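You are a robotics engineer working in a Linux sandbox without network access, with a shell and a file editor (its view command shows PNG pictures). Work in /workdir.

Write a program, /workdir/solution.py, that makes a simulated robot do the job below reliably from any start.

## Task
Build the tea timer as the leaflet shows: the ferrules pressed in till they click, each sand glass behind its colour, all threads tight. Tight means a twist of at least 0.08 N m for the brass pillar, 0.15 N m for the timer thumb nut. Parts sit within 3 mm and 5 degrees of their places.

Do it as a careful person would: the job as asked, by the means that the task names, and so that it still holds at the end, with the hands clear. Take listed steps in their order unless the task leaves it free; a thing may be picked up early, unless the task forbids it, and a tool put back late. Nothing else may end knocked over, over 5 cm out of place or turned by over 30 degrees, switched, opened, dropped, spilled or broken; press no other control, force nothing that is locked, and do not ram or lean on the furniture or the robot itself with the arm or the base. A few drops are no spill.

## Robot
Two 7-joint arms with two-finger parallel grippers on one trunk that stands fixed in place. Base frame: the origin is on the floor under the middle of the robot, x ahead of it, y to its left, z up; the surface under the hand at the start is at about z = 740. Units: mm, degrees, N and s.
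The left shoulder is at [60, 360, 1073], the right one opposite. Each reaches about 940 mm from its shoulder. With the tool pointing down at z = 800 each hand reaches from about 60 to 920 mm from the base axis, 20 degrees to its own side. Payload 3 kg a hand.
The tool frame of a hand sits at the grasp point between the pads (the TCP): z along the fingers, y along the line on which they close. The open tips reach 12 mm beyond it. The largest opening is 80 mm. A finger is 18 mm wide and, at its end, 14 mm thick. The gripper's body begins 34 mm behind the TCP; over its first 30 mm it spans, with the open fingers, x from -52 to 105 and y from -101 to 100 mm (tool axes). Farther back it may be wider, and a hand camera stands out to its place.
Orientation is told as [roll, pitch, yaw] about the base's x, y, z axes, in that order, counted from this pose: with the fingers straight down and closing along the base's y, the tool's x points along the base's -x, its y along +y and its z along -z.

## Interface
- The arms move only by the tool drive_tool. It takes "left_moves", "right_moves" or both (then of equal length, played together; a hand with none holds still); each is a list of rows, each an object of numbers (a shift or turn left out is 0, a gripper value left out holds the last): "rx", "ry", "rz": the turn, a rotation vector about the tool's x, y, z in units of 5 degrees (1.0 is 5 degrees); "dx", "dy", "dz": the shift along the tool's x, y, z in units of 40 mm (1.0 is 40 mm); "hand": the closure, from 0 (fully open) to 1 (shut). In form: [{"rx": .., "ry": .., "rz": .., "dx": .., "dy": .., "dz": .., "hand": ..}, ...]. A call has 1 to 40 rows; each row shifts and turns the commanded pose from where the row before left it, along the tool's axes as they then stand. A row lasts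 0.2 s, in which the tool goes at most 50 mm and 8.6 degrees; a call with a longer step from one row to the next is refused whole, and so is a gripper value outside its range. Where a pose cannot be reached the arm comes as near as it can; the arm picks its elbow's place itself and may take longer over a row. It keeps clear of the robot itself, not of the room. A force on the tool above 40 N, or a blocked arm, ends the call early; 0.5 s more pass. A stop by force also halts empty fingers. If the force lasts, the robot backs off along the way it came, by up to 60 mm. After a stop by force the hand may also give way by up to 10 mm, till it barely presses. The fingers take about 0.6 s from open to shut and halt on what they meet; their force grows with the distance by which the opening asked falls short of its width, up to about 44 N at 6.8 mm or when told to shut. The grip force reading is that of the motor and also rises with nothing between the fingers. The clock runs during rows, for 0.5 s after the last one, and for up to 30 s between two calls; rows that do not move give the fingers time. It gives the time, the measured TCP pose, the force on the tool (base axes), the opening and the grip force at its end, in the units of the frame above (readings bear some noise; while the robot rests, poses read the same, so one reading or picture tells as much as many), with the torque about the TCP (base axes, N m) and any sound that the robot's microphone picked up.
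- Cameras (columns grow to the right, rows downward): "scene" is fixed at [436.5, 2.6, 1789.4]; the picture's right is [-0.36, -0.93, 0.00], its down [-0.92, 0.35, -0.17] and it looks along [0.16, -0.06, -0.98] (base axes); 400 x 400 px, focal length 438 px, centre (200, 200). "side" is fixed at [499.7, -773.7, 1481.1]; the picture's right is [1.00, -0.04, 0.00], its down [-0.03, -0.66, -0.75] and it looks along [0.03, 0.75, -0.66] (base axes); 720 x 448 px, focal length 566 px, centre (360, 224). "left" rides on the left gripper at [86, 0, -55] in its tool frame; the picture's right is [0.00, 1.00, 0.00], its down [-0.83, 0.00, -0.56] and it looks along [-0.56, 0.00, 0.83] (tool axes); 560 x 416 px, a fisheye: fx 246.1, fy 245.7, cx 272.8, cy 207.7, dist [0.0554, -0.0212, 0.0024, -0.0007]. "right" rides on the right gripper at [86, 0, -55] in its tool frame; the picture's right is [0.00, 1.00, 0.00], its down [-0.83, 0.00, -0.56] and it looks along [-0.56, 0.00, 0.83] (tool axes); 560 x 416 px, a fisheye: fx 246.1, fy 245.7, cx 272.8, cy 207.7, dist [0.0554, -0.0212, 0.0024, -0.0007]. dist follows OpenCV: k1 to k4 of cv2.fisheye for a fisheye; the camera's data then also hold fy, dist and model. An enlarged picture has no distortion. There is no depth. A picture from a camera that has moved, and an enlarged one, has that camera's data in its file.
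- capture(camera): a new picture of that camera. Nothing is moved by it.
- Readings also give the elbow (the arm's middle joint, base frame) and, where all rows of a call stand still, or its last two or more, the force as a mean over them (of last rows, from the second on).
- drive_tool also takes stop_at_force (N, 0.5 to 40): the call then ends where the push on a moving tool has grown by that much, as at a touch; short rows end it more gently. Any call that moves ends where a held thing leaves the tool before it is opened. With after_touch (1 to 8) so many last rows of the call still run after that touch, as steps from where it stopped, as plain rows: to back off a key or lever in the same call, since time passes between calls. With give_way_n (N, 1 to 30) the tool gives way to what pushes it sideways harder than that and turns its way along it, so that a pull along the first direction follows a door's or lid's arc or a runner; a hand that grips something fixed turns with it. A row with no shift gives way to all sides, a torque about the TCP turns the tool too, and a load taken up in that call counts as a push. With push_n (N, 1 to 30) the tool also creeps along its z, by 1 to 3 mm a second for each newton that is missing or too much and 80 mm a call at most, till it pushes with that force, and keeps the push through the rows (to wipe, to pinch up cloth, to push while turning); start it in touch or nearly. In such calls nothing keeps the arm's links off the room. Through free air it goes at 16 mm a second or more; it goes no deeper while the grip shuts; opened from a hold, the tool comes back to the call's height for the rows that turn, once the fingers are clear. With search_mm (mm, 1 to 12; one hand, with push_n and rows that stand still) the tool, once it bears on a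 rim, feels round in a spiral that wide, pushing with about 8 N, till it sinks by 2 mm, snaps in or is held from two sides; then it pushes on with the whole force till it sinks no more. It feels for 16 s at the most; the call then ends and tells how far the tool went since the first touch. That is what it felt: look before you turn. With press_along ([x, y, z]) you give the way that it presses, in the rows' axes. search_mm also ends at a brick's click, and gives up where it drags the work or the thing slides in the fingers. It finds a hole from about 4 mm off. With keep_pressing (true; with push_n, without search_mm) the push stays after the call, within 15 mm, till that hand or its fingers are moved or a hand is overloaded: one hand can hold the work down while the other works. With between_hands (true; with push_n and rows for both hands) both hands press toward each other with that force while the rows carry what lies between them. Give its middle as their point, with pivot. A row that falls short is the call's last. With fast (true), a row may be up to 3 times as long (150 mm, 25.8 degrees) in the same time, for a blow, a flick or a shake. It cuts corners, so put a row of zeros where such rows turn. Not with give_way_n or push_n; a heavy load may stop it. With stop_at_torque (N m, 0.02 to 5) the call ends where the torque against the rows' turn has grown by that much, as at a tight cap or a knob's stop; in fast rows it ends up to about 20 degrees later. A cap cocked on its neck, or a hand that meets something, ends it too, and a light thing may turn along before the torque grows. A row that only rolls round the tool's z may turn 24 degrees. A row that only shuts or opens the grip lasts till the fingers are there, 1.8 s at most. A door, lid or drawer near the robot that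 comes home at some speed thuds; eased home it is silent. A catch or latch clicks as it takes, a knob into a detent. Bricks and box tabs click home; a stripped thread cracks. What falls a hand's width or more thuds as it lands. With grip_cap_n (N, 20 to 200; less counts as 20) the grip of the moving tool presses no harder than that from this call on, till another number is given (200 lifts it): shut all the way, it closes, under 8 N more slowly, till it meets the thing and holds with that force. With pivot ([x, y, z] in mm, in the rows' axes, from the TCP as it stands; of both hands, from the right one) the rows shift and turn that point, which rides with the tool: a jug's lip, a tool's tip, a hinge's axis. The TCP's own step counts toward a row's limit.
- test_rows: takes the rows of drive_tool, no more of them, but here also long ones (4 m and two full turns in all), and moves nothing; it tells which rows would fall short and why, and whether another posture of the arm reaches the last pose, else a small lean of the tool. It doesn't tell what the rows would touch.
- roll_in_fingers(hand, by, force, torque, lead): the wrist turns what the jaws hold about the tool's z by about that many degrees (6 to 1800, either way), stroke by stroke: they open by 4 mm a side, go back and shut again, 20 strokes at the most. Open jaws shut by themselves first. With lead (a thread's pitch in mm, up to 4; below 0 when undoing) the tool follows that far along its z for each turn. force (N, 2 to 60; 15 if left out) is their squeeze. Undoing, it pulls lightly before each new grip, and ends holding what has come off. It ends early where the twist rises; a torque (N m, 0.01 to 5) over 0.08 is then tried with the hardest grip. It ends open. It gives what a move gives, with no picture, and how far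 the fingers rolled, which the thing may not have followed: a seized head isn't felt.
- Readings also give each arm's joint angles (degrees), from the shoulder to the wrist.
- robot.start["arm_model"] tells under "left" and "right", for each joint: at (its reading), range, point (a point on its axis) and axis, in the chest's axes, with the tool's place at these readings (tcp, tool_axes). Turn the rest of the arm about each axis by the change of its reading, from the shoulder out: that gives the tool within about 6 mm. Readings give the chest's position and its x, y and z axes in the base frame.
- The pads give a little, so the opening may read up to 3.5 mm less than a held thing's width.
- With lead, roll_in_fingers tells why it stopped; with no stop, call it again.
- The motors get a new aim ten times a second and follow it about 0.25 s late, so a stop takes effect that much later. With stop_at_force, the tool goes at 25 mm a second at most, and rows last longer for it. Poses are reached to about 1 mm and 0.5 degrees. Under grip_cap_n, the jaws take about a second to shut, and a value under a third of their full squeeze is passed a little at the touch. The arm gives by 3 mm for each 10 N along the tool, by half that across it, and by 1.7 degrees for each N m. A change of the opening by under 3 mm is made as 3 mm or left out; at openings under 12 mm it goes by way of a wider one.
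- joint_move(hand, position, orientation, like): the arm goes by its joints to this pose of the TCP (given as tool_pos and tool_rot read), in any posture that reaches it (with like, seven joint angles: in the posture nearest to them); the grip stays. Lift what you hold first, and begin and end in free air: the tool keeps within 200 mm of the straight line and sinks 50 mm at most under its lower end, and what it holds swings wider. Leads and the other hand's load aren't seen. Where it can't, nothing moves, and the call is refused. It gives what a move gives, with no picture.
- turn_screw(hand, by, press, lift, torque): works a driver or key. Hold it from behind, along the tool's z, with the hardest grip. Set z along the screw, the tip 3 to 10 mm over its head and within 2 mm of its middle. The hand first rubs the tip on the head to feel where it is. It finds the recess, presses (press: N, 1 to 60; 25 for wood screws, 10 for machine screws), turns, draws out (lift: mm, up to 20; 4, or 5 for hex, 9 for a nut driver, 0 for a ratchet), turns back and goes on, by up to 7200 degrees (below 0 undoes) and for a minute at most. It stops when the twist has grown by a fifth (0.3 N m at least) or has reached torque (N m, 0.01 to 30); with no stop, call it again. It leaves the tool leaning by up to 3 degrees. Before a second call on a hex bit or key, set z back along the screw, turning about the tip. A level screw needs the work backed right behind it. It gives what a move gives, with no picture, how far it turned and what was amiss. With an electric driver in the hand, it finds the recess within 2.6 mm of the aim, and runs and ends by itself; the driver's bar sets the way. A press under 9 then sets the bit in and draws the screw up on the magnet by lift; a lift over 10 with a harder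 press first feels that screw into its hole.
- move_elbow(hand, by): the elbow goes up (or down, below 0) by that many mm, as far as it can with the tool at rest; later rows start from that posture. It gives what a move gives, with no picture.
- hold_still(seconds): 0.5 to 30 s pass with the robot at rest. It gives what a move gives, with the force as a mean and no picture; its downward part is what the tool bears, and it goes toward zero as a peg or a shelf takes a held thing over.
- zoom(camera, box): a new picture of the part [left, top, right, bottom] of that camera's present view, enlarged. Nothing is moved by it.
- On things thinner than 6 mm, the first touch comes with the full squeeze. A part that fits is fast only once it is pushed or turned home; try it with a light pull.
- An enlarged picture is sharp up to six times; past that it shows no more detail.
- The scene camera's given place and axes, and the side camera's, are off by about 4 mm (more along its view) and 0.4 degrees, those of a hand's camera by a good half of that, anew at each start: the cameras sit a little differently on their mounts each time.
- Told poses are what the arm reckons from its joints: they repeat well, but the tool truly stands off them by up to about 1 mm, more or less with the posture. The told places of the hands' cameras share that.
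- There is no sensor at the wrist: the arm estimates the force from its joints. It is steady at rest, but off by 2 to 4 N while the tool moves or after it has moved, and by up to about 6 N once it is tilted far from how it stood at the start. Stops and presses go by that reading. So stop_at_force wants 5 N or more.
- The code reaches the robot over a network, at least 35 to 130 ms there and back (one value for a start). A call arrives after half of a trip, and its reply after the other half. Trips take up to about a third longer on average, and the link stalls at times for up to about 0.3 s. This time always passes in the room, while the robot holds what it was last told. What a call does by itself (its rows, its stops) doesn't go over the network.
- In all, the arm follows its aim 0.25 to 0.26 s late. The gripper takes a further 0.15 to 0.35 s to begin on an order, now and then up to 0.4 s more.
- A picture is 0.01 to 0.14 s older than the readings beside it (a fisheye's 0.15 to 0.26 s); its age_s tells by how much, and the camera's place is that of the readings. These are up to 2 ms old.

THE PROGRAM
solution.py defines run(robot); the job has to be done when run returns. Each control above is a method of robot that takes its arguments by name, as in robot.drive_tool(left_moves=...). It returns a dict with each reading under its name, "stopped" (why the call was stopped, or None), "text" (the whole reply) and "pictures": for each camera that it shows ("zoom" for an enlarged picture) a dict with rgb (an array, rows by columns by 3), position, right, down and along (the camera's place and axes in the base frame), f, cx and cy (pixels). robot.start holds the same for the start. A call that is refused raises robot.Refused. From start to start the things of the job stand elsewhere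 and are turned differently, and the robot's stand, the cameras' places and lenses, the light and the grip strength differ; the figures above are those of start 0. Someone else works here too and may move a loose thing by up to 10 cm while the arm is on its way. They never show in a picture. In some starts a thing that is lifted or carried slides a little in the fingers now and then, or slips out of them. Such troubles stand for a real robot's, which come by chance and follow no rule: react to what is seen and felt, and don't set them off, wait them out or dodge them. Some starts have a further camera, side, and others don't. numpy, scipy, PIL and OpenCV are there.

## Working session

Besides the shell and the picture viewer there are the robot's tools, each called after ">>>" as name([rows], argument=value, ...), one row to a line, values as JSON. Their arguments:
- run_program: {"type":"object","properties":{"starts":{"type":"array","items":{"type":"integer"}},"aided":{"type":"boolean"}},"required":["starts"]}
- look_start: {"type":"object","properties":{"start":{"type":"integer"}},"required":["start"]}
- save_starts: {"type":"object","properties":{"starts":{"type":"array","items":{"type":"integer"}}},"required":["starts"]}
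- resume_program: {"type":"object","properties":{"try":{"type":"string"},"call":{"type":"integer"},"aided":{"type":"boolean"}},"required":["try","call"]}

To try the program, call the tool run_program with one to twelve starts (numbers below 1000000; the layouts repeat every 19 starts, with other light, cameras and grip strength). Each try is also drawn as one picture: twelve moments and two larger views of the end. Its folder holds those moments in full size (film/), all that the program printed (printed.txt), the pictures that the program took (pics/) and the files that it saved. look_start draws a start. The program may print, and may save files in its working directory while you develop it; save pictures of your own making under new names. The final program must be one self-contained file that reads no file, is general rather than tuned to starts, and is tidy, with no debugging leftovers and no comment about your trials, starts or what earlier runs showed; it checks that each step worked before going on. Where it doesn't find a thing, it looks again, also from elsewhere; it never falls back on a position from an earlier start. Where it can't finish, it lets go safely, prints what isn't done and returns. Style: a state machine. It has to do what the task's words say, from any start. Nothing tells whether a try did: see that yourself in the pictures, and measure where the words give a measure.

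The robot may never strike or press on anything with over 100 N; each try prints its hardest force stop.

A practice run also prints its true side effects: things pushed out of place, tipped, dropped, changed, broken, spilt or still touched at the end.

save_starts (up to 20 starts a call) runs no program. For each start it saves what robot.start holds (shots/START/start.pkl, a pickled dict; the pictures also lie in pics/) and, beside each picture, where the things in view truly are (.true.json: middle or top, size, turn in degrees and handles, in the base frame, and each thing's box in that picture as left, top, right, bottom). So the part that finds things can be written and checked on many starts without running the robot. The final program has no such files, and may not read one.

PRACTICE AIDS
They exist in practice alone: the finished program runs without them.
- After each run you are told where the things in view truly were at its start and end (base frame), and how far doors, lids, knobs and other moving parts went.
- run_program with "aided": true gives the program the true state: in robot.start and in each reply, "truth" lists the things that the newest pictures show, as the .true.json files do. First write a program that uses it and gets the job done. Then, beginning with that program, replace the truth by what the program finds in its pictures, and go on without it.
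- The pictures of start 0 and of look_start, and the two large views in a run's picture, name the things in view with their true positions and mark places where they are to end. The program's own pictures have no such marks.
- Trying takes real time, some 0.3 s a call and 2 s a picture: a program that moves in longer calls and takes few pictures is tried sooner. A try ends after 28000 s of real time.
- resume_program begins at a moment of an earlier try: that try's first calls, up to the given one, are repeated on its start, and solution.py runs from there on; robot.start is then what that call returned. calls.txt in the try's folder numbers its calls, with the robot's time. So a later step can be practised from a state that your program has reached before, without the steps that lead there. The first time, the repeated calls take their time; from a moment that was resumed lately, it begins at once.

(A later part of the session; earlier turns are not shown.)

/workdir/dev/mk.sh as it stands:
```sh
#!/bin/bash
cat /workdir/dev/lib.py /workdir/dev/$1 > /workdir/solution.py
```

```bash
cd /workdir; cat src/f_job.py src/z_debug.py; cat src/mk.sh dev/log.sh
```

```text
# ---------------------------------------------------------------- the job

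class State(enum.Enum):
    SURVEY = enum.auto()
    MOVE_BASE = enum.auto()
    CHOOSE = enum.auto()
    FIND = enum.auto()
    GRASP = enum.auto()
    ALIGN = enum.auto()
    INSERT = enum.auto()
    INSPECT = enum.auto()
    SCREW = enum.auto()
    PRESS = enum.auto()
    RECOVER = enum.auto()
    FINISH = enum.auto()
    END = enum.auto()


SURVEY_SPOTS = ((430, 260), (680, 300), (600, 40))
MOST_TROUBLES = 14


class Builder:
    """The state machine: each state is a method that returns the next state."""

    def __init__(self, robot):
        self.robot = robot
        self.arms = [Arm(robot, side) for side in ("right", "left")]
        self.steps = leaflet_steps()
        self.base, self.loose = None, []
        self.arm = self.plan = self.hold = None
        self.surveys = self.troubles = self.misses = 0
        self.fastened = self.in_slot = False

    def run(self):
        state = State.SURVEY
        while state is not State.END:
            try:
                state = getattr(self, state.name.lower())()
            except (Trouble, self.robot.Refused) as trouble:
                print(f"{state.name.lower()}: {trouble}")
                self.troubles += 1
                for arm in self.arms:
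                    arm.adopt()
                state = State.END if state is State.FINISH else (
                    State.RECOVER if self.troubles <= MOST_TROUBLES else State.FINISH)

    # What is known

    @property
    def step(self):
        return next((step for step in self.steps if not step.done), None)

    def fitted(self, base=None):
        return [step.on(base or self.base) for step in self.steps if step.done]

    def others(self, thing=None):
        return [t for t in self.loose if t is not thing] + [self.base] + self.fitted()

    # Shared moves

    def use(self, arm):
        """Gives the table to one arm, and calibrates its camera the first time."""
        if self.arm not in (None, arm):
            self.arm.park()
        self.arm = arm
        if arm.calibrated:
            return
        dots = self.base.to_room(DOT_PLACES)
        out = (dots[1] - arm.shoulder) * [1, 1, 0]
        spot = arm.shoulder + unit(out) * min(np.linalg.norm(out), EASY_REACH)
        views = []
        for height, wrist in ((960, 5), (850, 95), (850, 5), (850, -85), (850, -175), (960, -175)):
            angles = [0, 0, heading(out) + arm.sign * wrist]
            if not views:
                arm.travel(at_height(spot, height), angles, opening=80)
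            elif height < arm.aim[2]:
                arm.go(at_height(spot, CLEAR_HEIGHT), angles)
                arm.lower(at_height(spot, height))
            else:
                arm.go(at_height(spot, height), angles)
            views.append(arm.look(dots, 24))
        mount, base, error = calibrate(views, self.base)
        if error > 0.5:
            raise Trouble("the base's dots were not seen clearly")
        arm.mount, arm.calibrated, self.base = mount, True, base

    def measure_base(self, extra=()):
        """Looks at the base from where the hand is; returns the view, which also holds `extra`."""
        dots = self.base.to_room(DOT_PLACES)
        view = self.arm.look(np.vstack([dots, *extra]), 18)
        place, axes, score = max((fit([view], DOTS, self.base.place, self.base.axes, [5, 5, 0, 0, 0, 3], reach)
                                  for reach in (3, 9)), key=lambda result: result[2])
        if score < 0.35:
            raise Trouble("the base is not where it was")
        self.base = Thing("base", place, axes)
        return view

    def measure_hold(self):
        """Looks at how the part sits in the fingers."""
        arm, hold, kind = self.arm, self.hold, KINDS[self.step.name]
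        place, axes = arm.place + arm.axes @ hold.foot, arm.axes @ hold.axes
        view = arm.look(kind.points @ axes.T + place, 10)
        place, axes = arm.place + arm.axes @ hold.foot, arm.axes @ hold.axes
        solids = kind.held or kind.solids
        doubt = [1.0, 0.3, 1.0, 0.7, 2.0, 0.5 * bool(kind.period)]
        result = fit([view], solids, place, axes, doubt, 3, arm.axes, kind.grip)
        slides = grid(np.arange(-6, 7, 2.0), np.arange(-6, 21, 2.0), np.arange(-30, 31, 3.0))
        swings = turn(np.multiply.outer(slides[:, 2], arm.axes[:, 1]))
        places = arm.place + swings @ (place - arm.place) + slides[:, :2] @ arm.axes.T[[0, 2]]
        best = np.argmax(contrast([view], solids, places, swings @ axes, (1.0, 2.5)))
        slid = fit([view], solids, places[best], swings[best] @ axes, [2, 0.3, 2, 0.7, 3, doubt[5]], 3,
                   arm.axes, kind.grip)
        place, axes, score = slid if slid[2] > result[2] + 0.08 else result
        if score < 0.3:
            raise Trouble(f"the {self.step.name} is not seen in the hand")
        self.hold = Hold((place - arm.place) @ arm.axes, arm.axes.T @ axes)

    def carry_height(self):
        return CLEAR_HEIGHT - 15 + max(15.0, -(self.arm.axes @ self.hold.foot)[2])

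    def check_grip(self):
        if abs(self.arm.gap - KINDS[self.step.name].width) > 2.2:
            raise Trouble(f"the {self.step.name} is not in the fingers")

    def let_go(self):
        self.arm.fingers(self.arm.gap + FINGER_PLAY)
        self.hold = None

    # States

    def survey(self):
        """Looks over the table from above, each time from other places."""
        shift = 45 * about_z(self.surveys * 137.0)[:, 0] * bool(self.surveys)
        self.surveys += 1
        for arm in self.arms:
            arm.park()
        views = [View(self.robot.capture(camera="scene")["pictures"]["scene"])]
        for arm in self.arms:
            for x, y in SURVEY_SPOTS:
                arm.go(shift + [x, y * arm.sign, 1010], [0, 0, shift[0] / 2], opening=80)
                views.append(arm.look())
            arm.park()
        self.arm = None
        wanted = {name: kind.count - sum(s.done and s.name == name for s in self.steps)
                  for name, kind in KINDS.items()}
        things = find_things(views, wanted, self.fitted)
        self.base = next((t for t in things if t.name == "base"), self.base)
        self.loose = [t for t in things if t.name != "base"]
        if self.base is None:
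            raise Trouble("the base is not seen")
        if self.in_slot:
            return State.INSPECT
        if any(s.done for s in self.steps) or can_build(self.arms, self.steps, self.base, self.loose):
            return State.CHOOSE
        return State.MOVE_BASE

    def move_base(self):
        """Lifts the base by its outer sockets to where the arms have room and reach."""
        move = plan_base_move(self.arms, self.steps, self.base, self.loose)
        if move is None:
            return State.CHOOSE
        arm, yaw, goal, lift = move
        self.use(arm)
        side = yaw - self.base.yaw
        middle = np.array([0, SLOT_LINE, 28.0])
        arm.travel(at_height(self.base.to_room(middle), CLEAR_HEIGHT), [0, 0, yaw], opening=SOCKET_GRIP)
        arm.lower(self.base.to_room(middle) + 50 * UP)
        self.measure_base()
        grip = self.base.to_room(middle)
        arm.lower(grip + 12 * UP, [0, 0, yaw + wrap(self.base.yaw + side - yaw)])
        arm.feel_down(grip[2] - 4)
        if arm.place[2] > grip[2] + 1:
            raise Trouble("the fingertips missed the sockets")
        arm.go(arm.place + 0.5 * UP)
        arm.fingers(0)
        height = arm.place[2]
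        if abs(arm.gap - 52.3) < 2.5:
            arm.go(at_height(arm.aim, height + lift + 3), step=4)
            angles = arm.angles + [0, 0, wrap(goal.yaw - self.base.yaw)]
            arm.move(at_height(goal.to_room(middle), arm.aim[2]), angles, step=5, stop_at_force=12)
            arm.feel_down(height - 3, force=10)
        arm.fingers(SOCKET_GRIP)
        arm.go(arm.place + 40 * UP, step=10)
        return State.SURVEY

    def choose(self):
        """Plans the next step of the leaflet."""
        if self.step is None:
            return State.FINISH
        self.plan = plan_transfer(self.arms, self.step, self.base, self.loose, self.fitted())
        if self.plan is None:
            raise Trouble(f"no {self.step.name} is seen within reach")
        self.misses, self.fastened, self.in_slot = 0, False, False
        return State.FIND

    def find(self):
        """Goes above the part and measures where it stands."""
        plan, arm, thing, kind = self.plan, self.plan.arm, self.plan.thing, self.plan.thing.kind
        self.use(arm)
        place, angles = plan.hold.pose(thing.place, plan.yaw)
        arm.travel(at_height(place, CLEAR_HEIGHT), angles, opening=kind.width + FINGER_PLAY)
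        arm.lower(place + LOOK_RISE * UP)
        view = arm.look(thing.points(), 22)
        spots = thing.place + grid(np.arange(-16, 17, 2.0), np.arange(-16, 17, 2.0), [0.0])
        poses = about_z(np.arange(-8, 9, 2.0) if kind.period else np.zeros(1)) @ thing.axes
        fits = [fit([view], kind.solids, place, axes, [3, 3, 0.7, 0, 0, 2 * bool(kind.period)], 3)
                for place, axes, _ in search([view], kind.solids, spots, poses, 1, 0, margin=2.0)]
        if not fits or fits[0][2] < 0.4:
            raise Trouble(f"the {thing.name} is not where it was")
        place, axes, _ = fits[0]
        moved = apart(place, thing.place)
        plan.yaw += wrap(heading(axes[:, 0]) - thing.yaw)
        thing.place, thing.axes = place, axes
        return State.CHOOSE if moved > 9 else State.GRASP

    def grasp(self):
        """Takes the part and lifts it clear."""
        plan, arm, thing = self.plan, self.plan.arm, self.plan.thing
        place, angles = plan.hold.pose(thing.place, plan.yaw)
        arm.lower(place + 32 * UP, angles)
        arm.lower(place)
        arm.drive([{}])
        foot = (thing.place - arm.place) @ arm.axes * [1, 0, 1]
        arm.fingers(0, thing.kind.squeeze)
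        self.check_grip()
        self.hold = Hold(foot, plan.hold.axes)
        self.loose = [t for t in self.loose if t is not thing]
        arm.go(arm.aim + 26 * UP, step=4)
        arm.go(at_height(arm.aim, self.carry_height()), step=20)
        self.check_grip()
        return State.ALIGN

    def align(self):
        """Carries the part above its slot, and measures both."""
        arm, step = self.arm, self.step
        cost, yaw = slot_yaw(arm, self.hold, step, self.base, self.others())
        if cost == math.inf:
            raise Trouble(f"there is no room to bring the {step.name} to its slot")
        aside = self.base.axes[:, 1] * (55 if step.name == "bar" else 0)  # the bar would hide the dots
        place, angles = self.hold.pose(step.on(self.base, step.entry + HOVER).place + aside, yaw)
        arm.travel(at_height(place, max(place[2], self.carry_height())), angles)
        self.check_grip()
        self.measure_hold()
        arm.lower(*self.hold.pose(step.on(self.base, step.entry + HOVER).place + aside, yaw))
        self.measure_base()
        self.plan.yaw = yaw + wrap(self.base.yaw - yaw, 180) if step.name == "bar" else yaw
        return State.INSERT

    def insert(self):
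        """Lets the part down into its slot; tries again beside it if it stops on the rim."""
        arm, step = self.arm, self.step
        offset = about_z(self.plan.yaw + 90 * self.misses)[:, 0] * 0.9 * (self.misses // 2 > 0)
        place, angles = self.hold.pose(step.on(self.base, step.entry).place + offset, self.plan.yaw)
        arm.lower(place + 12 * UP, angles)
        arm.lower(place + 4 * UP)
        for _ in range(2):
            arm.feel_down(place[2] + step.landed - step.entry - 3)
            depth = place[2] - arm.place[2]
            if depth > step.entry - step.landed - 2:
                break
        self.check_grip()
        if depth < min(3.0, (step.entry - step.landed) / 2):
            self.misses += 1
            if self.misses > 7:
                raise Trouble(f"the {step.name} does not go into its slot")
            arm.go(arm.place + HOVER * UP, step=5)
            return State.ALIGN
        self.clicks = arm.clicks
        self.let_go()
        self.in_slot = True
        return State.INSPECT

    def inspect(self):
        """Looks at the part in its slot, and decides what it still needs."""
        step, kind = self.step, KINDS[self.step.name]
        arms = sorted(self.arms, key=lambda arm: arm is not self.arm)
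        self.plan = plan = plan_visit(arms, step, self.base, self.others())
        if plan is None:
            raise Trouble(f"the {step.name}'s slot is out of reach")
        arm = plan.arm
        place, angles = plan.hold.pose(plan.thing.place, plan.yaw)
        self.use(arm)
        arm.travel(at_height(place, max(CLEAR_HEIGHT, place[2] + LOOK_RISE)), angles, opening=kind.width + FINGER_PLAY)
        arm.lower(place + LOOK_RISE * UP)
        view = self.measure_base([plan.thing.points()])
        doubt = [0.4, 0.4, 4, 0.5, 0.5, 0.3 * bool(kind.period)]
        place, axes, score = max((fit([view], kind.sunk or kind.solids, step.on(self.base, height).place,
                                      self.base.axes, doubt, 3)
                                  for height in np.arange(step.home, step.entry + 4, 4.0)),
                                 key=lambda result: result[2])
        if score < 0.3:
            self.in_slot = False
            raise Trouble(f"the {step.name} is not in its slot")
        plan.thing.place, plan.thing.axes = place, axes
        if place[2] > step.landed + 2.5:
            self.in_slot = False
            self.misses += 1
            if self.misses > 7:
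                raise Trouble(f"the {step.name} does not go into its slot")
            return State.GRASP
        if step.home < step.landed and not self.fastened:
            return State.SCREW if step.torque else State.PRESS
        step.done, self.in_slot = True, False
        print(f"{step.name} fitted")
        return State.CHOOSE

    def screw(self):
        """Turns a pillar or a nut down till it is tight."""
        arm, step = self.arm, self.step
        place, angles = self.plan.hold.pose(self.plan.thing.place, self.plan.yaw)
        arm.lower(place + 32 * UP, angles)
        arm.lower(place)
        arm.fingers(0)
        self.check_grip()
        left = 360 * (step.landed - step.home + 2.5)
        while left > 0 and not self.fastened:
            rolled, self.fastened = arm.roll(1800, step.torque)
            left -= max(rolled, 200)
        if not self.fastened:
            raise Trouble(f"the {step.name} does not get tight")
        return State.INSPECT

    def press(self):
        """Presses a ferrule home with the shut fingertips."""
        arm, step = self.arm, self.step
        top = step.on(self.base, step.landed + 18 + 12).place
        arm.fingers(0)
        arm.lower(top + 32 * UP)
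        arm.lower(top + 4 * UP)
        for force, step_size in ((25, 1.5), (38, 2.0), (40, 5.0)):
            if arm.clicks == self.clicks:
                arm.feel_down(top[2] - 22, force, step_size)
                arm.go(top + 4 * UP, step=5)
        self.fastened = arm.clicks > self.clicks
        if not self.fastened:
            raise Trouble("the ferrule did not click")
        return State.INSPECT

    def recover(self):
        """Frees the hand, then looks over the table anew."""
        arm = self.arm
        if arm is not None:
            self.let_go()
            arm.go(at_height(arm.aim, max(arm.aim[2], CLEAR_HEIGHT)), step=10)
        return State.SURVEY

    def finish(self):
        """Takes the hands away and tells what is left undone."""
        undone = [step.name for step in self.steps if not step.done]
        print("not done: " + ", ".join(undone) if undone else "the tea timer is built")
        for arm in self.arms:
            arm.park()
        return State.END


def run(robot):
    Builder(robot).run()


# ---- development only
import pickle as _pk, sys as _sys
np.set_printoptions(precision=2, suppress=True, linewidth=200)
_D = dict(views=[], t=0, truth=[], b=None, n=0)
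def _tname(t):
    n = t['name'].split(); return n[0] + ' glass' if n[-1] == 'glass' else n[-1]
def _near(name, place):
    ts = [t for t in _D['truth'] if _tname(t) == name]
    if not ts: return ''
    t = min(ts, key=lambda t: apart(t['centre'], place))
    return f" TRUE{t['centre'][:2]} z{t['foot_top_z'][0]} yaw{t['yaw']} tilt{t['tilt']}"
def _why(r):
    s = r.get('stopped') or ''
    for k, v in (('changed by as much', 'TOUCH'), ('torque asked', 'TIGHT')):
        if k in s: return v + ' ' + ' '.join(s.split()[2:4]) * (v == 'TOUCH')
    return s[:100]
class _Spy:
    def __init__(s, r): s._r = r
    def __getattr__(s, k):
        v = getattr(s._r, k)
        if k in ('start', 'Refused'): return v
        def call(**kw):
            r = v(**kw); _D['n'] += 1
            _D['t'] = r.get('time', _D['t'])
            if r.get('pictures'): _D['truth'] = r.get('truth') or []
            side = kw.get('hand') or ('left' if 'left_moves' in kw else 'right')
            heard = [l for l in r['text'].splitlines() if l.startswith('heard')]
            if r.get('stopped') or heard or k == 'roll_in_fingers':
                print(f"      #{_D['n']} {_D['t']:.0f} {k[:5]} p{r[side+'_tool_pos']} F{r[side+'_ft_force']} gap {r[side+'_finger_gap']} {r.get('fingers rolled','')} {_why(r)} {heard or ''}")
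            return r
        return call
_fit = fit
def fit(views, solids, place, axes, doubt, reach=4.0, frame=np.eye(3), about=0.0):
    r = _fit(views, solids, place, axes, doubt, reach, frame, about)
    if len(views) == 1: views[0].__dict__.setdefault('fits', []).append((solids, r))
    return r
_look = Arm.look
def _lk(self, points=None, margin=0.0):
    v = _look(self, points, margin)
    _D['views'].append((v, dict(n=_D['n'], caller=_sys._getframe(1).f_code.co_name, state=_D.get('state'), side=self.side, mount=self.mount, truth=_D['truth'],
        step=_D['b'].step and (_D['b'].step.name, _D['b'].step.along), hold=_D['b'].hold and (_D['b'].hold.foot, _D['b'].hold.axes))))
    return v
Arm.look = _lk
_cal = calibrate
def calibrate(views, base):
    r = _cal(views, base); print('   calib', r[0], 'rms %.2f' % r[2], r[1].place[:2], '%.1f' % r[1].yaw, _near('base', base.place)); return r
def _wrap(name, after):
    f = getattr(Builder, name)
    def g(self, *a):
        if name.upper() in State.__members__: _D['state'] = name
        pre = self.hold
        r = f(self, *a)
        s = after(self, pre, r)
        if s is not None: print(f"   #{_D['n']} {_D['t']:.0f}s {name}: {s}")
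        return r
    setattr(Builder, name, g)
def _sc(): return ' sc' + ','.join('%.2f' % f[1][2] for f in _D['views'][-1][0].__dict__.get('fits', [])[-8:])
_wrap('survey', lambda b, pre, r: ' '.join(f"{t.name[:5]}({t.place[0]:.0f},{t.place[1]:.0f})" for t in [b.base] + b.loose) + f' -> {r.name}')
_wrap('choose', lambda b, pre, r: b.step and f"{b.step.name} {b.step.along} {b.plan.arm.side} cost {b.plan.cost:.0f} yaw {b.plan.yaw:.0f} tilt {-tool_angles(b.plan.hold.axes.T,0)[1]:.0f}")
_wrap('find', lambda b, pre, r: f"{b.plan.thing.place}" + _sc() + _near(b.step.name, b.plan.thing.place))
_wrap('measure_hold', lambda b, pre, r: f"foot {pre.foot} -> {b.hold.foot} turn {turn_vector(b.hold.axes @ pre.axes.T)} gap {b.arm.gap}" + _sc() + f" est {b.arm.place + b.arm.axes @ b.hold.foot}" + _near(b.step.name, b.arm.place))
_wrap('measure_base', lambda b, pre, r: f"{b.base.place[:2]} {b.base.yaw:.2f}" + _sc() + _near('base', b.base.place))
_wrap('insert', lambda b, pre, r: f"-> {r.name} foot z {(b.arm.place + b.arm.axes @ pre.foot)[2]:.1f} off {((b.arm.place + b.arm.axes @ pre.foot - b.step.on(b.base).place) @ b.arm.axes)[:2]}")
_wrap('inspect', lambda b, pre, r: f"-> {r.name} {b.plan.arm.side} {b.plan.thing.place} tilt {np.degrees(np.arccos(min(1,b.plan.thing.axes[2,2]))):.1f}" + _sc() + _near(b.plan.thing.name, b.plan.thing.place))
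for _n in ('grasp', 'screw', 'press', 'move_base', 'align', 'recover'): _wrap(_n, lambda b, pre, r: None)
def run(robot):
    b = _D['b'] = Builder(_Spy(robot))
    try:
        b.run()
    finally:
        out = []
        for v, info in _D['views']:
            out.append(dict(info, pic=dict(f=v.f[0], fy=v.f[1], cx=v.centre[0], cy=v.centre[1], model='fisheye' if v.dist is not None else None, dist=v.dist,
                position=v.told[0], right=v.told[1][0], down=v.told[1][1], along=v.told[1][2]), hand=v.hand, white=v.white,
                fits=[([vars(s) for s in sol], r) for sol, r in v.__dict__.get('fits', [])]))
        _pk.dump(out, open('views.pkl', 'wb'))
        print('END t=%.0f troubles %d undone %d' % (_D['t'], b.troubles, sum(not s.done for s in b.steps)))
        for _ in range(14): print()
#!/bin/bash
cd /workdir/src
if [ "$1" = final ]; then cat [a-f]_*.py > ../solution.py; else cat [a-f]_*.py z_debug.py $1 > ../solution.py; fi
python -c "import ast;ast.parse(open('/workdir/solution.py').read())"; wc -l ../solution.py
#!/bin/bash
sed -E 's/stopped in row ([0-9]+) \([a-z]+ hand\): the force on the tool changed by as much[^[]*/TOUCH r\1 /; s/stopped in row ([0-9]+) \([a-z]+ hand\): the force on the tool passed its limit at ([0-9]+)[^[]*/LIMIT \2 /; s/the twist at the wrist rose to the torque asked for/TIGHT/; s/ +/ /g; s/measure_//' /workdir/runs/$1/printed.txt | grep -v '^ *$'
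```

```bash
cd /workdir; dev/log.sh 013_start1 | cut -c1-260 | head -90; ls runs/013_start1 runs/013_start1/film
```

```text
 #27 34s survey: base(503,-97) bar(747,-84) pilla(757,-231) pilla(762,-309) ferru(541,139) ferru(669,-21) ferru(652,276) green(730,102) red g(742,153) yello(723,44) nut(635,-160) nut(513,-305) board(763,-270) holde(730,98) leafl(960,-80) -> CHOOSE
 #27 34s choose: pillar -78.0 right cost 0 yaw 45 tilt -0
 calib [-1.51 -2.88 -1.05 0.03 -0.04 0.03] rms 0.15 [ 504.85 -100.43] 0.3 TRUE[505.0, -101.0] z740.0 yaw0.0 tilt0
 #50 86s find: [ 762.72 -234.08 749.37] sc0.80 TRUE[763.0, -234.0] z750.0 yaw-88.0 tilt0
 #59 100s hold: foot [-0.81 0. 81.43] -> [-1.45 0.82 81.89] turn [-0.64 -0.53 -0. ] gap 17.5 sc0.81,0.82 est [425.68 -95.36 899.9 ] TRUE[426.0, -96.0] z900.0 yaw-78.0 tilt1
 #62 106s base: [505.09 -99.84] 0.17 sc0.96,0.96 TRUE[505.0, -101.0] z740.0 yaw0.0 tilt0
 #65 110 drive p[425.8, -95.9, 847.4] F[-1.8, 1.1, 2.8] gap 17.5 TOUCH r9 
 #66 112s insert: -> INSPECT foot z 765.5 off [ 1.16 -0.82]
 #71 115s base: [504.6 -99.9] 0.32 sc0.95,0.95 TRUE[505.0, -101.0] z740.0 yaw0.0 tilt0
 #71 115s inspect: -> SCREW right [426.69 -94.4 765.34] tilt 0.4 sc0.95,0.95,0.64,0.64,0.64,0.65 TRUE[427.0, -96.0] z766.0 yaw-78.0 tilt0
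 #75 182 roll_ p[427.2, -95.0, 843.1] F[-1.2, -0.4, 0.7] gap 28.6 1010.0 
 #76 235 roll_ p[426.8, -95.3, 842.0] F[-0.4, 0.0, -0.6] gap 28.4 424.0 TIGHT 
 #81 240s base: [ 504.51 -100.12] 0.45 sc0.95,0.95 TRUE[505.0, -101.0] z740.0 yaw0.0 tilt0
pillar fitted
 #81 240s inspect: -> CHOOSE right [426.55 -94.8 761.35] tilt 0.3 sc0.95,0.95,0.62,0.63,0.64,0.18 TRUE[427.0, -96.0] z762.0 yaw-76.0 tilt0
 #81 240s choose: pillar 78.0 right cost 0 yaw 25 tilt -0
 #85 245s find: [ 765.63 -313.88 749.42] sc0.81 TRUE[766.0, -314.0] z750.0 yaw-88.0 tilt0
 #94 258s hold: foot [ 0.01 0. 81.58] -> [-0.85 -0.01 81.77] turn [-0.24 -0.58 -0. ] gap 17.5 sc0.79,0.85 est [583.31 -92.6 899.73] TRUE[583.0, -94.0] z900.0 yaw-67.0 tilt0
 #97 264s base: [ 505. -101.33] 0.52 sc0.95,0.95 TRUE[505.0, -101.0] z740.0 yaw0.0 tilt0
 #101 270s insert: -> INSPECT foot z 765.1 off [ 0.13 -0.2 ]
 #106 274s base: [ 505.25 -100.91] 0.31 sc0.91,0.92 TRUE[505.0, -101.0] z740.0 yaw0.0 tilt0
 #106 274s inspect: -> SCREW right [583.22 -94.48 764.3 ] tilt 0.1 sc0.91,0.92,0.50,0.51,0.50,0.19 TRUE[583.0, -95.0] z766.0 yaw-68.0 tilt0
 #110 341 roll_ p[583.7, -95.8, 844.0] F[0.0, 0.9, 1.2] gap 28.6 1050.0 
 #111 392 roll_ p[583.5, -96.7, 843.2] F[-1.2, -0.3, -0.3] gap 28.4 364.0 TIGHT 
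 #116 396s base: [ 505.47 -101.39] -0.34 sc0.91,0.91 TRUE[505.0, -102.0] z740.0 yaw-1.0 tilt0
pillar fitted
 #116 396s inspect: -> CHOOSE right [583.61 -95.91 760.09] tilt 0.3 sc0.91,0.91,0.54,0.54,0.23,0.13 TRUE[584.0, -97.0] z762.0 yaw-65.0 tilt0
 #116 396s choose: ferrule -37 right cost 21 yaw 65 tilt -0
 #120 403s find: [541.26 140.66 740.33] sc0.85 TRUE[542.0, 140.0] z740.0 yaw-169.0 tilt0
 #129 417s hold: foot [ 0.41 -0. 22.07] -> [ 0.42 -0.51 22.96] turn [ 0.48 0.82 -0. ] gap 26.0 sc0.82,0.83 est [468.77 -95.04 898.84] TRUE[469.0, -95.0] z899.0 yaw140.0 tilt0
 #132 423s base: [ 505.75 -101.1 ] -0.36 sc0.45,0.45 TRUE[505.0, -102.0] z740.0 yaw-1.0 tilt0
 #135 427 drive p[468.7, -94.5, 782.4] F[-0.9, -0.2, -0.4] gap 26.0 TOUCH r7 
 #136 428 drive p[468.7, -94.3, 779.1] F[-0.9, -0.6, 0.1] gap 26.0 TOUCH r4 
 #137 430s insert: -> INSPECT foot z 756.1 off [0.07 0.31]
 #142 436s base: [ 505.44 -100.73] -0.72 sc0.94,0.94 TRUE[505.0, -102.0] z740.0 yaw-1.0 tilt0
 #142 436s inspect: -> PRESS right [468.44 -94.36 757.09] tilt 0.1 sc0.94,0.94,0.56,0.56,0.56 TRUE[469.0, -95.0] z756.0 yaw141.0 tilt0
 #146 444 drive p[468.3, -93.1, 785.2] F[-1.2, 0.7, 1.0] gap 0.0 TOUCH r11 ['heard: snap']
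 #152 451s base: [ 505.34 -100.85] -0.75 sc0.94,0.94 TRUE[505.0, -102.0] z740.0 yaw-1.0 tilt0
ferrule fitted
 #152 451s inspect: -> CHOOSE right [468.46 -94.62 755.52] tilt 0.1 sc0.94,0.94,0.56,0.56,0.56 TRUE[469.0, -95.0] z755.0 yaw141.0 tilt0
 #152 451s choose: ferrule 0 right cost 8 yaw 80 tilt -0
 #157 460s find: [671.6 -23.84 740.41] sc0.81 TRUE[672.0, -24.0] z740.0 yaw-133.0 tilt0
 #163 470 drive p[671.4, -24.2, 905.9] F[-0.6, -0.1, -0.9] gap 0.0 stopped in row 7 (right hand): the held thing left the tool; the commanded pose is now the measured one ['heard: thud']
grasp: the right arm did not arrive: stopped in row 7 (right hand): the held thing left the tool; the commanded pose is now the measured one
 #192 505s survey: base(505,-101) bar(749,-88) ferru(652,276) ferru(649,-26) green(733,100) red g(742,153) yello(724,46) nut(516,-309) nut(637,-163) board(763,-271) holde(730,99) leafl(960,-80) -> CHOOSE
 #192 505s choose: ferrule 0 right cost 8 yaw 80 tilt -0
find: the ferrule is not where it was
 #225 573s survey: base(505,-101) bar(748,-89) ferru(652,275) ferru(647,-28) green(733,99) red g(742,152) yello(724,44) nut(513,-309) nut(637,-164) board(763,-273) holde(730,96) leafl(960,-80) -> CHOOSE
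 #225 573s choose: ferrule 0 right cost 8 yaw 80 tilt -0
find: the ferrule is not where it was
 #258 642s survey: base(505,-101) bar(748,-90) ferru(653,276) green(733,99) red g(742,153) yello(723,44) nut(516,-309) nut(638,-163) board(763,-272) holde(731,98) leafl(970,-80) -> CHOOSE
 #258 642s choose: ferrule 0 left cost 8 yaw -30 tilt -0
find: the left arm did not arrive: out of reach
recover: -0.17375000000000007 is not a number from 0 to 1
recover: -0.17375000000000007 is not a number from 0 to 1
recover: -0.17375000000000007 is not a number from 0 to 1
recover: -0.17375000000000007 is not a number from 0 to 1
recover: -0.17375000000000007 is not a number from 0 to 1
recover: -0.17375000000000007 is not a number from 0 to 1
recover: -0.17375000000000007 is not a number from 0 to 1
recover: -0.17375000000000007 is not a number from 0 to 1
recover: -0.17375000000000007 is not a number from 0 to 1
recover: -0.17375000000000007 is not a number from 0 to 1
recover: -0.17375000000000007 is not a number from 0 to 1
not done: ferrule, ferrule, green glass, yellow glass, red glass, bar, nut, nut
END t=682 troubles 15 undone 8
runs/013_start1:
calls.txt
film
film.png
pics
printed.txt
solution.py
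views.pkl

runs/013_start1/film:
00_0s.png
01_12s.png
02_34s.png
03_73s.png
04_90s.png
05_112s.png
06_249s.png
07_341s.png
08_436s.png
09_505s.png
10_600s.png
11_682s.png
```

```bash
cd /workdir; dev/log.sh 013_start5 | cut -c1-260 | head -90
```

```text
 #27 34s survey: base(728,-53) bar(504,-196) pilla(777,-270) pilla(727,-207) ferru(641,38) ferru(607,105) green(837,156) red g(815,207) yello(858,104) nut(582,-68) nut(541,-24) board(751,-238) holde(834,155) leafl(960,-200) -> MOVE_BASE
 calib [-2.22 -0.37 1.91 -0.15 -0.04 0. ] rms 0.13 [729.48 -52.44] -175.4 TRUE[729.0, -53.0] z740.0 yaw-176.0 tilt0
 #50 90s base: [729.12 -51.95] -175.76 sc0.59,0.60 TRUE[729.0, -53.0] z740.0 yaw-176.0 tilt0
 #52 96 drive p[730.2, -58.4, 766.9] F[0.7, -1.2, 1.6] gap 60.1 TOUCH r11 
 #57 105 drive p[701.6, -94.6, 767.4] F[1.1, -0.7, -7.6] gap 52.3 TOUCH r8 
 #87 142s survey: base(703,-89) bar(506,-194) pilla(726,-206) pilla(777,-267) ferru(643,38) ferru(609,103) ferru(551,246) green(836,156) red g(815,207) yello(856,104) nut(544,-24) nut(583,-68) board(755,-237) holde(834,155) leafl(950,-180) -> CHOOSE
 #87 142s choose: pillar -78.0 right cost 1 yaw 0 tilt -0
 #91 162s find: [ 779. -268.31 750.16] sc0.80 TRUE[779.0, -269.0] z750.0 yaw-51.0 tilt0
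 #100 174s hold: foot [-0.3 0. 80.64] -> [-0.07 -0.57 80.62] turn [0.15 0.14 0. ] gap 17.2 sc0.80,0.87 est [ 776.93 -117.57 899.38] TRUE[777.0, -118.0] z899.0 yaw-13.0 tilt0
 #103 181s base: [703.67 -88.79] 164.59 sc0.70,0.70 TRUE[704.0, -89.0] z740.0 yaw165.0 tilt0
 #106 185 drive p[777.5, -115.0, 846.9] F[-0.1, -1.3, -0.6] gap 17.2 TOUCH r9 
 #107 186s insert: -> INSPECT foot z 766.3 off [-0.44 -0.18]
 #112 190s base: [704.05 -88.68] 164.77 sc0.81,0.81 TRUE[704.0, -89.0] z740.0 yaw165.0 tilt0
 #112 190s inspect: -> SCREW right [ 777.84 -115.04 766.7 ] tilt 0.3 sc0.81,0.81,0.65,0.65,0.65,0.65 TRUE[778.0, -115.0] z766.0 yaw-12.0 tilt0
 #116 257 roll_ p[777.3, -116.0, 842.9] F[1.0, -1.8, -1.3] gap 28.3 1030.0 
 #117 312 roll_ p[776.8, -116.1, 841.6] F[0.2, -1.5, -1.0] gap 28.3 388.0 TIGHT 
 #122 316s base: [703.42 -89.27] 164.48 sc0.79,0.78 TRUE[704.0, -89.0] z740.0 yaw165.0 tilt0
pillar fitted
 #122 316s inspect: -> CHOOSE right [ 777.05 -115.96 762.6 ] tilt 0.1 sc0.79,0.78,0.60,0.62,0.62,0.25 TRUE[777.0, -116.0] z762.0 yaw-11.0 tilt0
 #122 316s choose: pillar 78.0 right cost 0 yaw 35 tilt -0
 #126 319s find: [ 728.21 -206.7 749.99] sc0.81 TRUE[728.0, -207.0] z750.0 yaw-51.0 tilt0
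 #135 332s hold: foot [ 0.19 0. 80.91] -> [ 0.42 0.1 80.57] turn [-0.25 0.17 -0. ] gap 17.4 sc0.87,0.89 est [626.85 -74. 899.63] TRUE[627.0, -74.0] z899.0 yaw-26.0 tilt1
 #138 338s base: [704.26 -88.88] 164.54 sc0.99,0.99 TRUE[704.0, -89.0] z740.0 yaw165.0 tilt0
 #141 343 drive p[627.4, -73.1, 846.8] F[-0.4, -1.2, -0.1] gap 17.4 TOUCH r9 
 #142 344s insert: -> INSPECT foot z 766.2 off [-0.51 -0.32]
 #147 348s base: [705.25 -88.71] 164.28 sc0.96,0.97 TRUE[705.0, -89.0] z740.0 yaw164.0 tilt0
 #147 348s inspect: -> SCREW right [628.51 -73.2 765.48] tilt 0.1 sc0.96,0.97,0.70,0.70,0.70,0.70 TRUE[628.0, -73.0] z766.0 yaw-26.0 tilt0
 #151 415 roll_ p[627.6, -74.3, 843.3] F[2.1, -0.9, -1.2] gap 28.6 1060.0 
 #152 471 roll_ p[627.5, -74.2, 841.9] F[0.7, -1.4, -1.8] gap 28.6 551.0 TIGHT 
 #157 475s base: [705.09 -88.92] 164.37 sc0.96,0.97 TRUE[705.0, -89.0] z740.0 yaw164.0 tilt0
pillar fitted
 #157 475s inspect: -> CHOOSE right [628.28 -73.72 762.01] tilt 0.3 sc0.96,0.97,0.67,0.67,0.67,0.13 TRUE[628.0, -74.0] z762.0 yaw-20.0 tilt0
 #157 475s choose: ferrule -37 right cost 21 yaw 60 tilt -0
 #161 482s find: [608.74 104.63 740.64] sc0.84 TRUE[609.0, 105.0] z740.0 yaw-87.0 tilt0
 #170 497s hold: foot [ 1.06 0. 21.46] -> [ 1.98 0.04 21.22] turn [-0.04 0.71 -0. ] gap 25.8 sc0.88,0.88 est [ 740.13 -105.08 899.89] TRUE[740.0, -106.0] z899.0 yaw43.0 tilt0
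 #173 504s base: [704.16 -88.59] 164.19 sc0.69,0.69 TRUE[705.0, -89.0] z740.0 yaw164.0 tilt0
 #177 509s insert: -> INSPECT foot z 757.1 off [0.65 0.29]
 #182 516s base: [704.64 -89.07] 164.53 sc0.99,0.99 TRUE[705.0, -89.0] z740.0 yaw164.0 tilt0
 #182 516s inspect: -> PRESS right [ 738.81 -104.69 757.02] tilt 0.1 sc0.99,0.99,0.57,0.57,0.57 TRUE[738.0, -105.0] z756.0 yaw43.0 tilt0
 #186 525 drive p[739.5, -104.7, 786.7] F[1.5, -1.4, 0.6] gap 0.0 TOUCH r14 
 #188 528 drive p[740.1, -104.9, 785.3] F[0.3, -2.0, 2.6] gap 0.0 TOUCH r12 ['heard: snap']
 #194 536s base: [704.6 -88.83] 164.50 sc0.99,0.99 TRUE[705.0, -89.0] z740.0 yaw164.0 tilt0
ferrule fitted
 #194 536s inspect: -> CHOOSE right [ 738.73 -104.44 755.16] tilt 0.1 sc0.99,0.99,0.56,0.56,0.56 TRUE[739.0, -105.0] z755.0 yaw42.0 tilt0
 #194 536s choose: ferrule 0 right cost 8 yaw 55 tilt -0
 #199 546s find: [643.51 39.82 740.49] sc0.79 TRUE[644.0, 40.0] z740.0 yaw-113.0 tilt0
 #208 560s hold: foot [ 0.62 -0. 20.51] -> [ 0.68 0.23 20.16] turn [-0.23 0.52 0. ] gap 25.8 sc0.82,0.81 est [702.86 -93.51 899.14] TRUE[703.0, -94.0] z898.0 yaw141.0 tilt0
 #211 567s base: [705.14 -89.19] 164.66 sc0.96,0.96 TRUE[705.0, -89.0] z740.0 yaw164.0 tilt0
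 #214 570 drive p[703.6, -95.4, 781.2] F[0.6, -1.9, -1.4] gap 25.8 TOUCH r7 
 #215 572 drive p[703.6, -95.5, 780.8] F[0.8, -1.6, -1.5] gap 25.8 TOUCH r4 
 #216 573s insert: -> ALIGN foot z 775.1 off [-0.31 0.52]
 #220 576s hold: foot [ 0.68 0.23 20.16] -> [ 0.78 0.39 20.05] turn [-0.16 0.58 0. ] gap 25.8 sc0.79,0.80 est [703.76 -95.48 899.74] TRUE[704.0, -96.0] z899.0 yaw141.0 tilt0
 #223 582s base: [705.02 -89.44] 164.68 sc0.96,0.96 TRUE[705.0, -89.0] z740.0 yaw164.0 tilt0
 #226 587 drive p[703.4, -95.4, 777.6] F[1.1, -1.9, 0.5] gap 25.8 TOUCH r9 
 #227 588s insert: -> INSPECT foot z 757.4 off [0.35 0.25]
 #232 596s base: [705.04 -88.8 ] 164.42 sc0.90,0.90 TRUE[705.0, -89.0] z740.0 yaw164.0 tilt0
 #232 596s inspect: -> PRESS right [703.44 -94.8 757.37] tilt 0.0 sc0.90,0.90,0.89,0.90,0.90 TRUE[703.0, -95.0] z756.0 yaw141.0 tilt0
 #236 604 drive p[703.1, -94.8, 785.1] F[0.9, -0.4, -0.4] gap 0.0 TOUCH r13 ['heard: snap']
 #242 612s base: [704.75 -89.2 ] 164.47 sc0.90,0.90 TRUE[705.0, -89.0] z740.0 yaw164.0 tilt0
ferrule fitted
 #242 612s inspect: -> CHOOSE right [703.05 -95.17 755.85] tilt 0.0 sc0.90,0.90,0.88,0.86,0.88 TRUE[703.0, -95.0] z755.0 yaw141.0 tilt0
 #242 612s choose: ferrule 37 left cost 21 yaw -35 tilt -0
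find: the left arm did not arrive: out of reach
recover: -0.16749999999999998 is not a number from 0 to 1
recover: -0.16749999999999998 is not a number from 0 to 1
recover: -0.16749999999999998 is not a number from 0 to 1
recover: -0.16749999999999998 is not a number from 0 to 1
recover: -0.16749999999999998 is not a number from 0 to 1
recover: -0.16749999999999998 is not a number from 0 to 1
recover: -0.16749999999999998 is not a number from 0 to 1
recover: -0.16749999999999998 is not a number from 0 to 1
recover: -0.16749999999999998 is not a number from 0 to 1
recover: -0.16749999999999998 is not a number from 0 to 1
recover: -0.16749999999999998 is not a number from 0 to 1
recover: -0.16749999999999998 is not a number from 0 to 1
recover: -0.16749999999999998 is not a number from 0 to 1
recover: -0.16749999999999998 is not a number from 0 to 1
not done: ferrule, green glass, yellow glass, red glass, bar, nut, nut
finish: the left arm did not arrive: out of reach
END t=640 troubles 16 undone 7
```

```bash
cd /workdir; tail -22 runs/013_start1/calls.txt | cut -c1-400; echo; tail -12 runs/013_start5/calls.txt | cut -c1-400
```

```text
242 619.8 s capture
243 622.0 s drive_tool
244 622.7 s drive_tool
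245 622.8 s capture
246 623.5 s drive_tool
247 628.0 s drive_tool
248 630.0 s drive_tool
249 630.8 s drive_tool
250 630.8 s capture
251 633.0 s drive_tool
252 633.7 s drive_tool
253 633.7 s capture
254 635.9 s drive_tool
255 636.7 s drive_tool
256 636.7 s capture
257 637.5 s drive_tool
258 641.8 s drive_tool
259 673.4 s drive_tool
260 675.3 s drive_tool
261 676.0 s drive_tool
262 676.8 s drive_tool
263 681.9 s drive_tool

248 622.7 s zoom
249 625.7 s drive_tool
250 628.8 s drive_tool
251 629.6 s drive_tool
252 629.6 s zoom
253 632.6 s drive_tool
254 633.4 s drive_tool
255 633.4 s zoom
256 636.4 s drive_tool
257 637.8 s drive_tool
258 638.6 s drive_tool
259 639.5 s drive_tool
```

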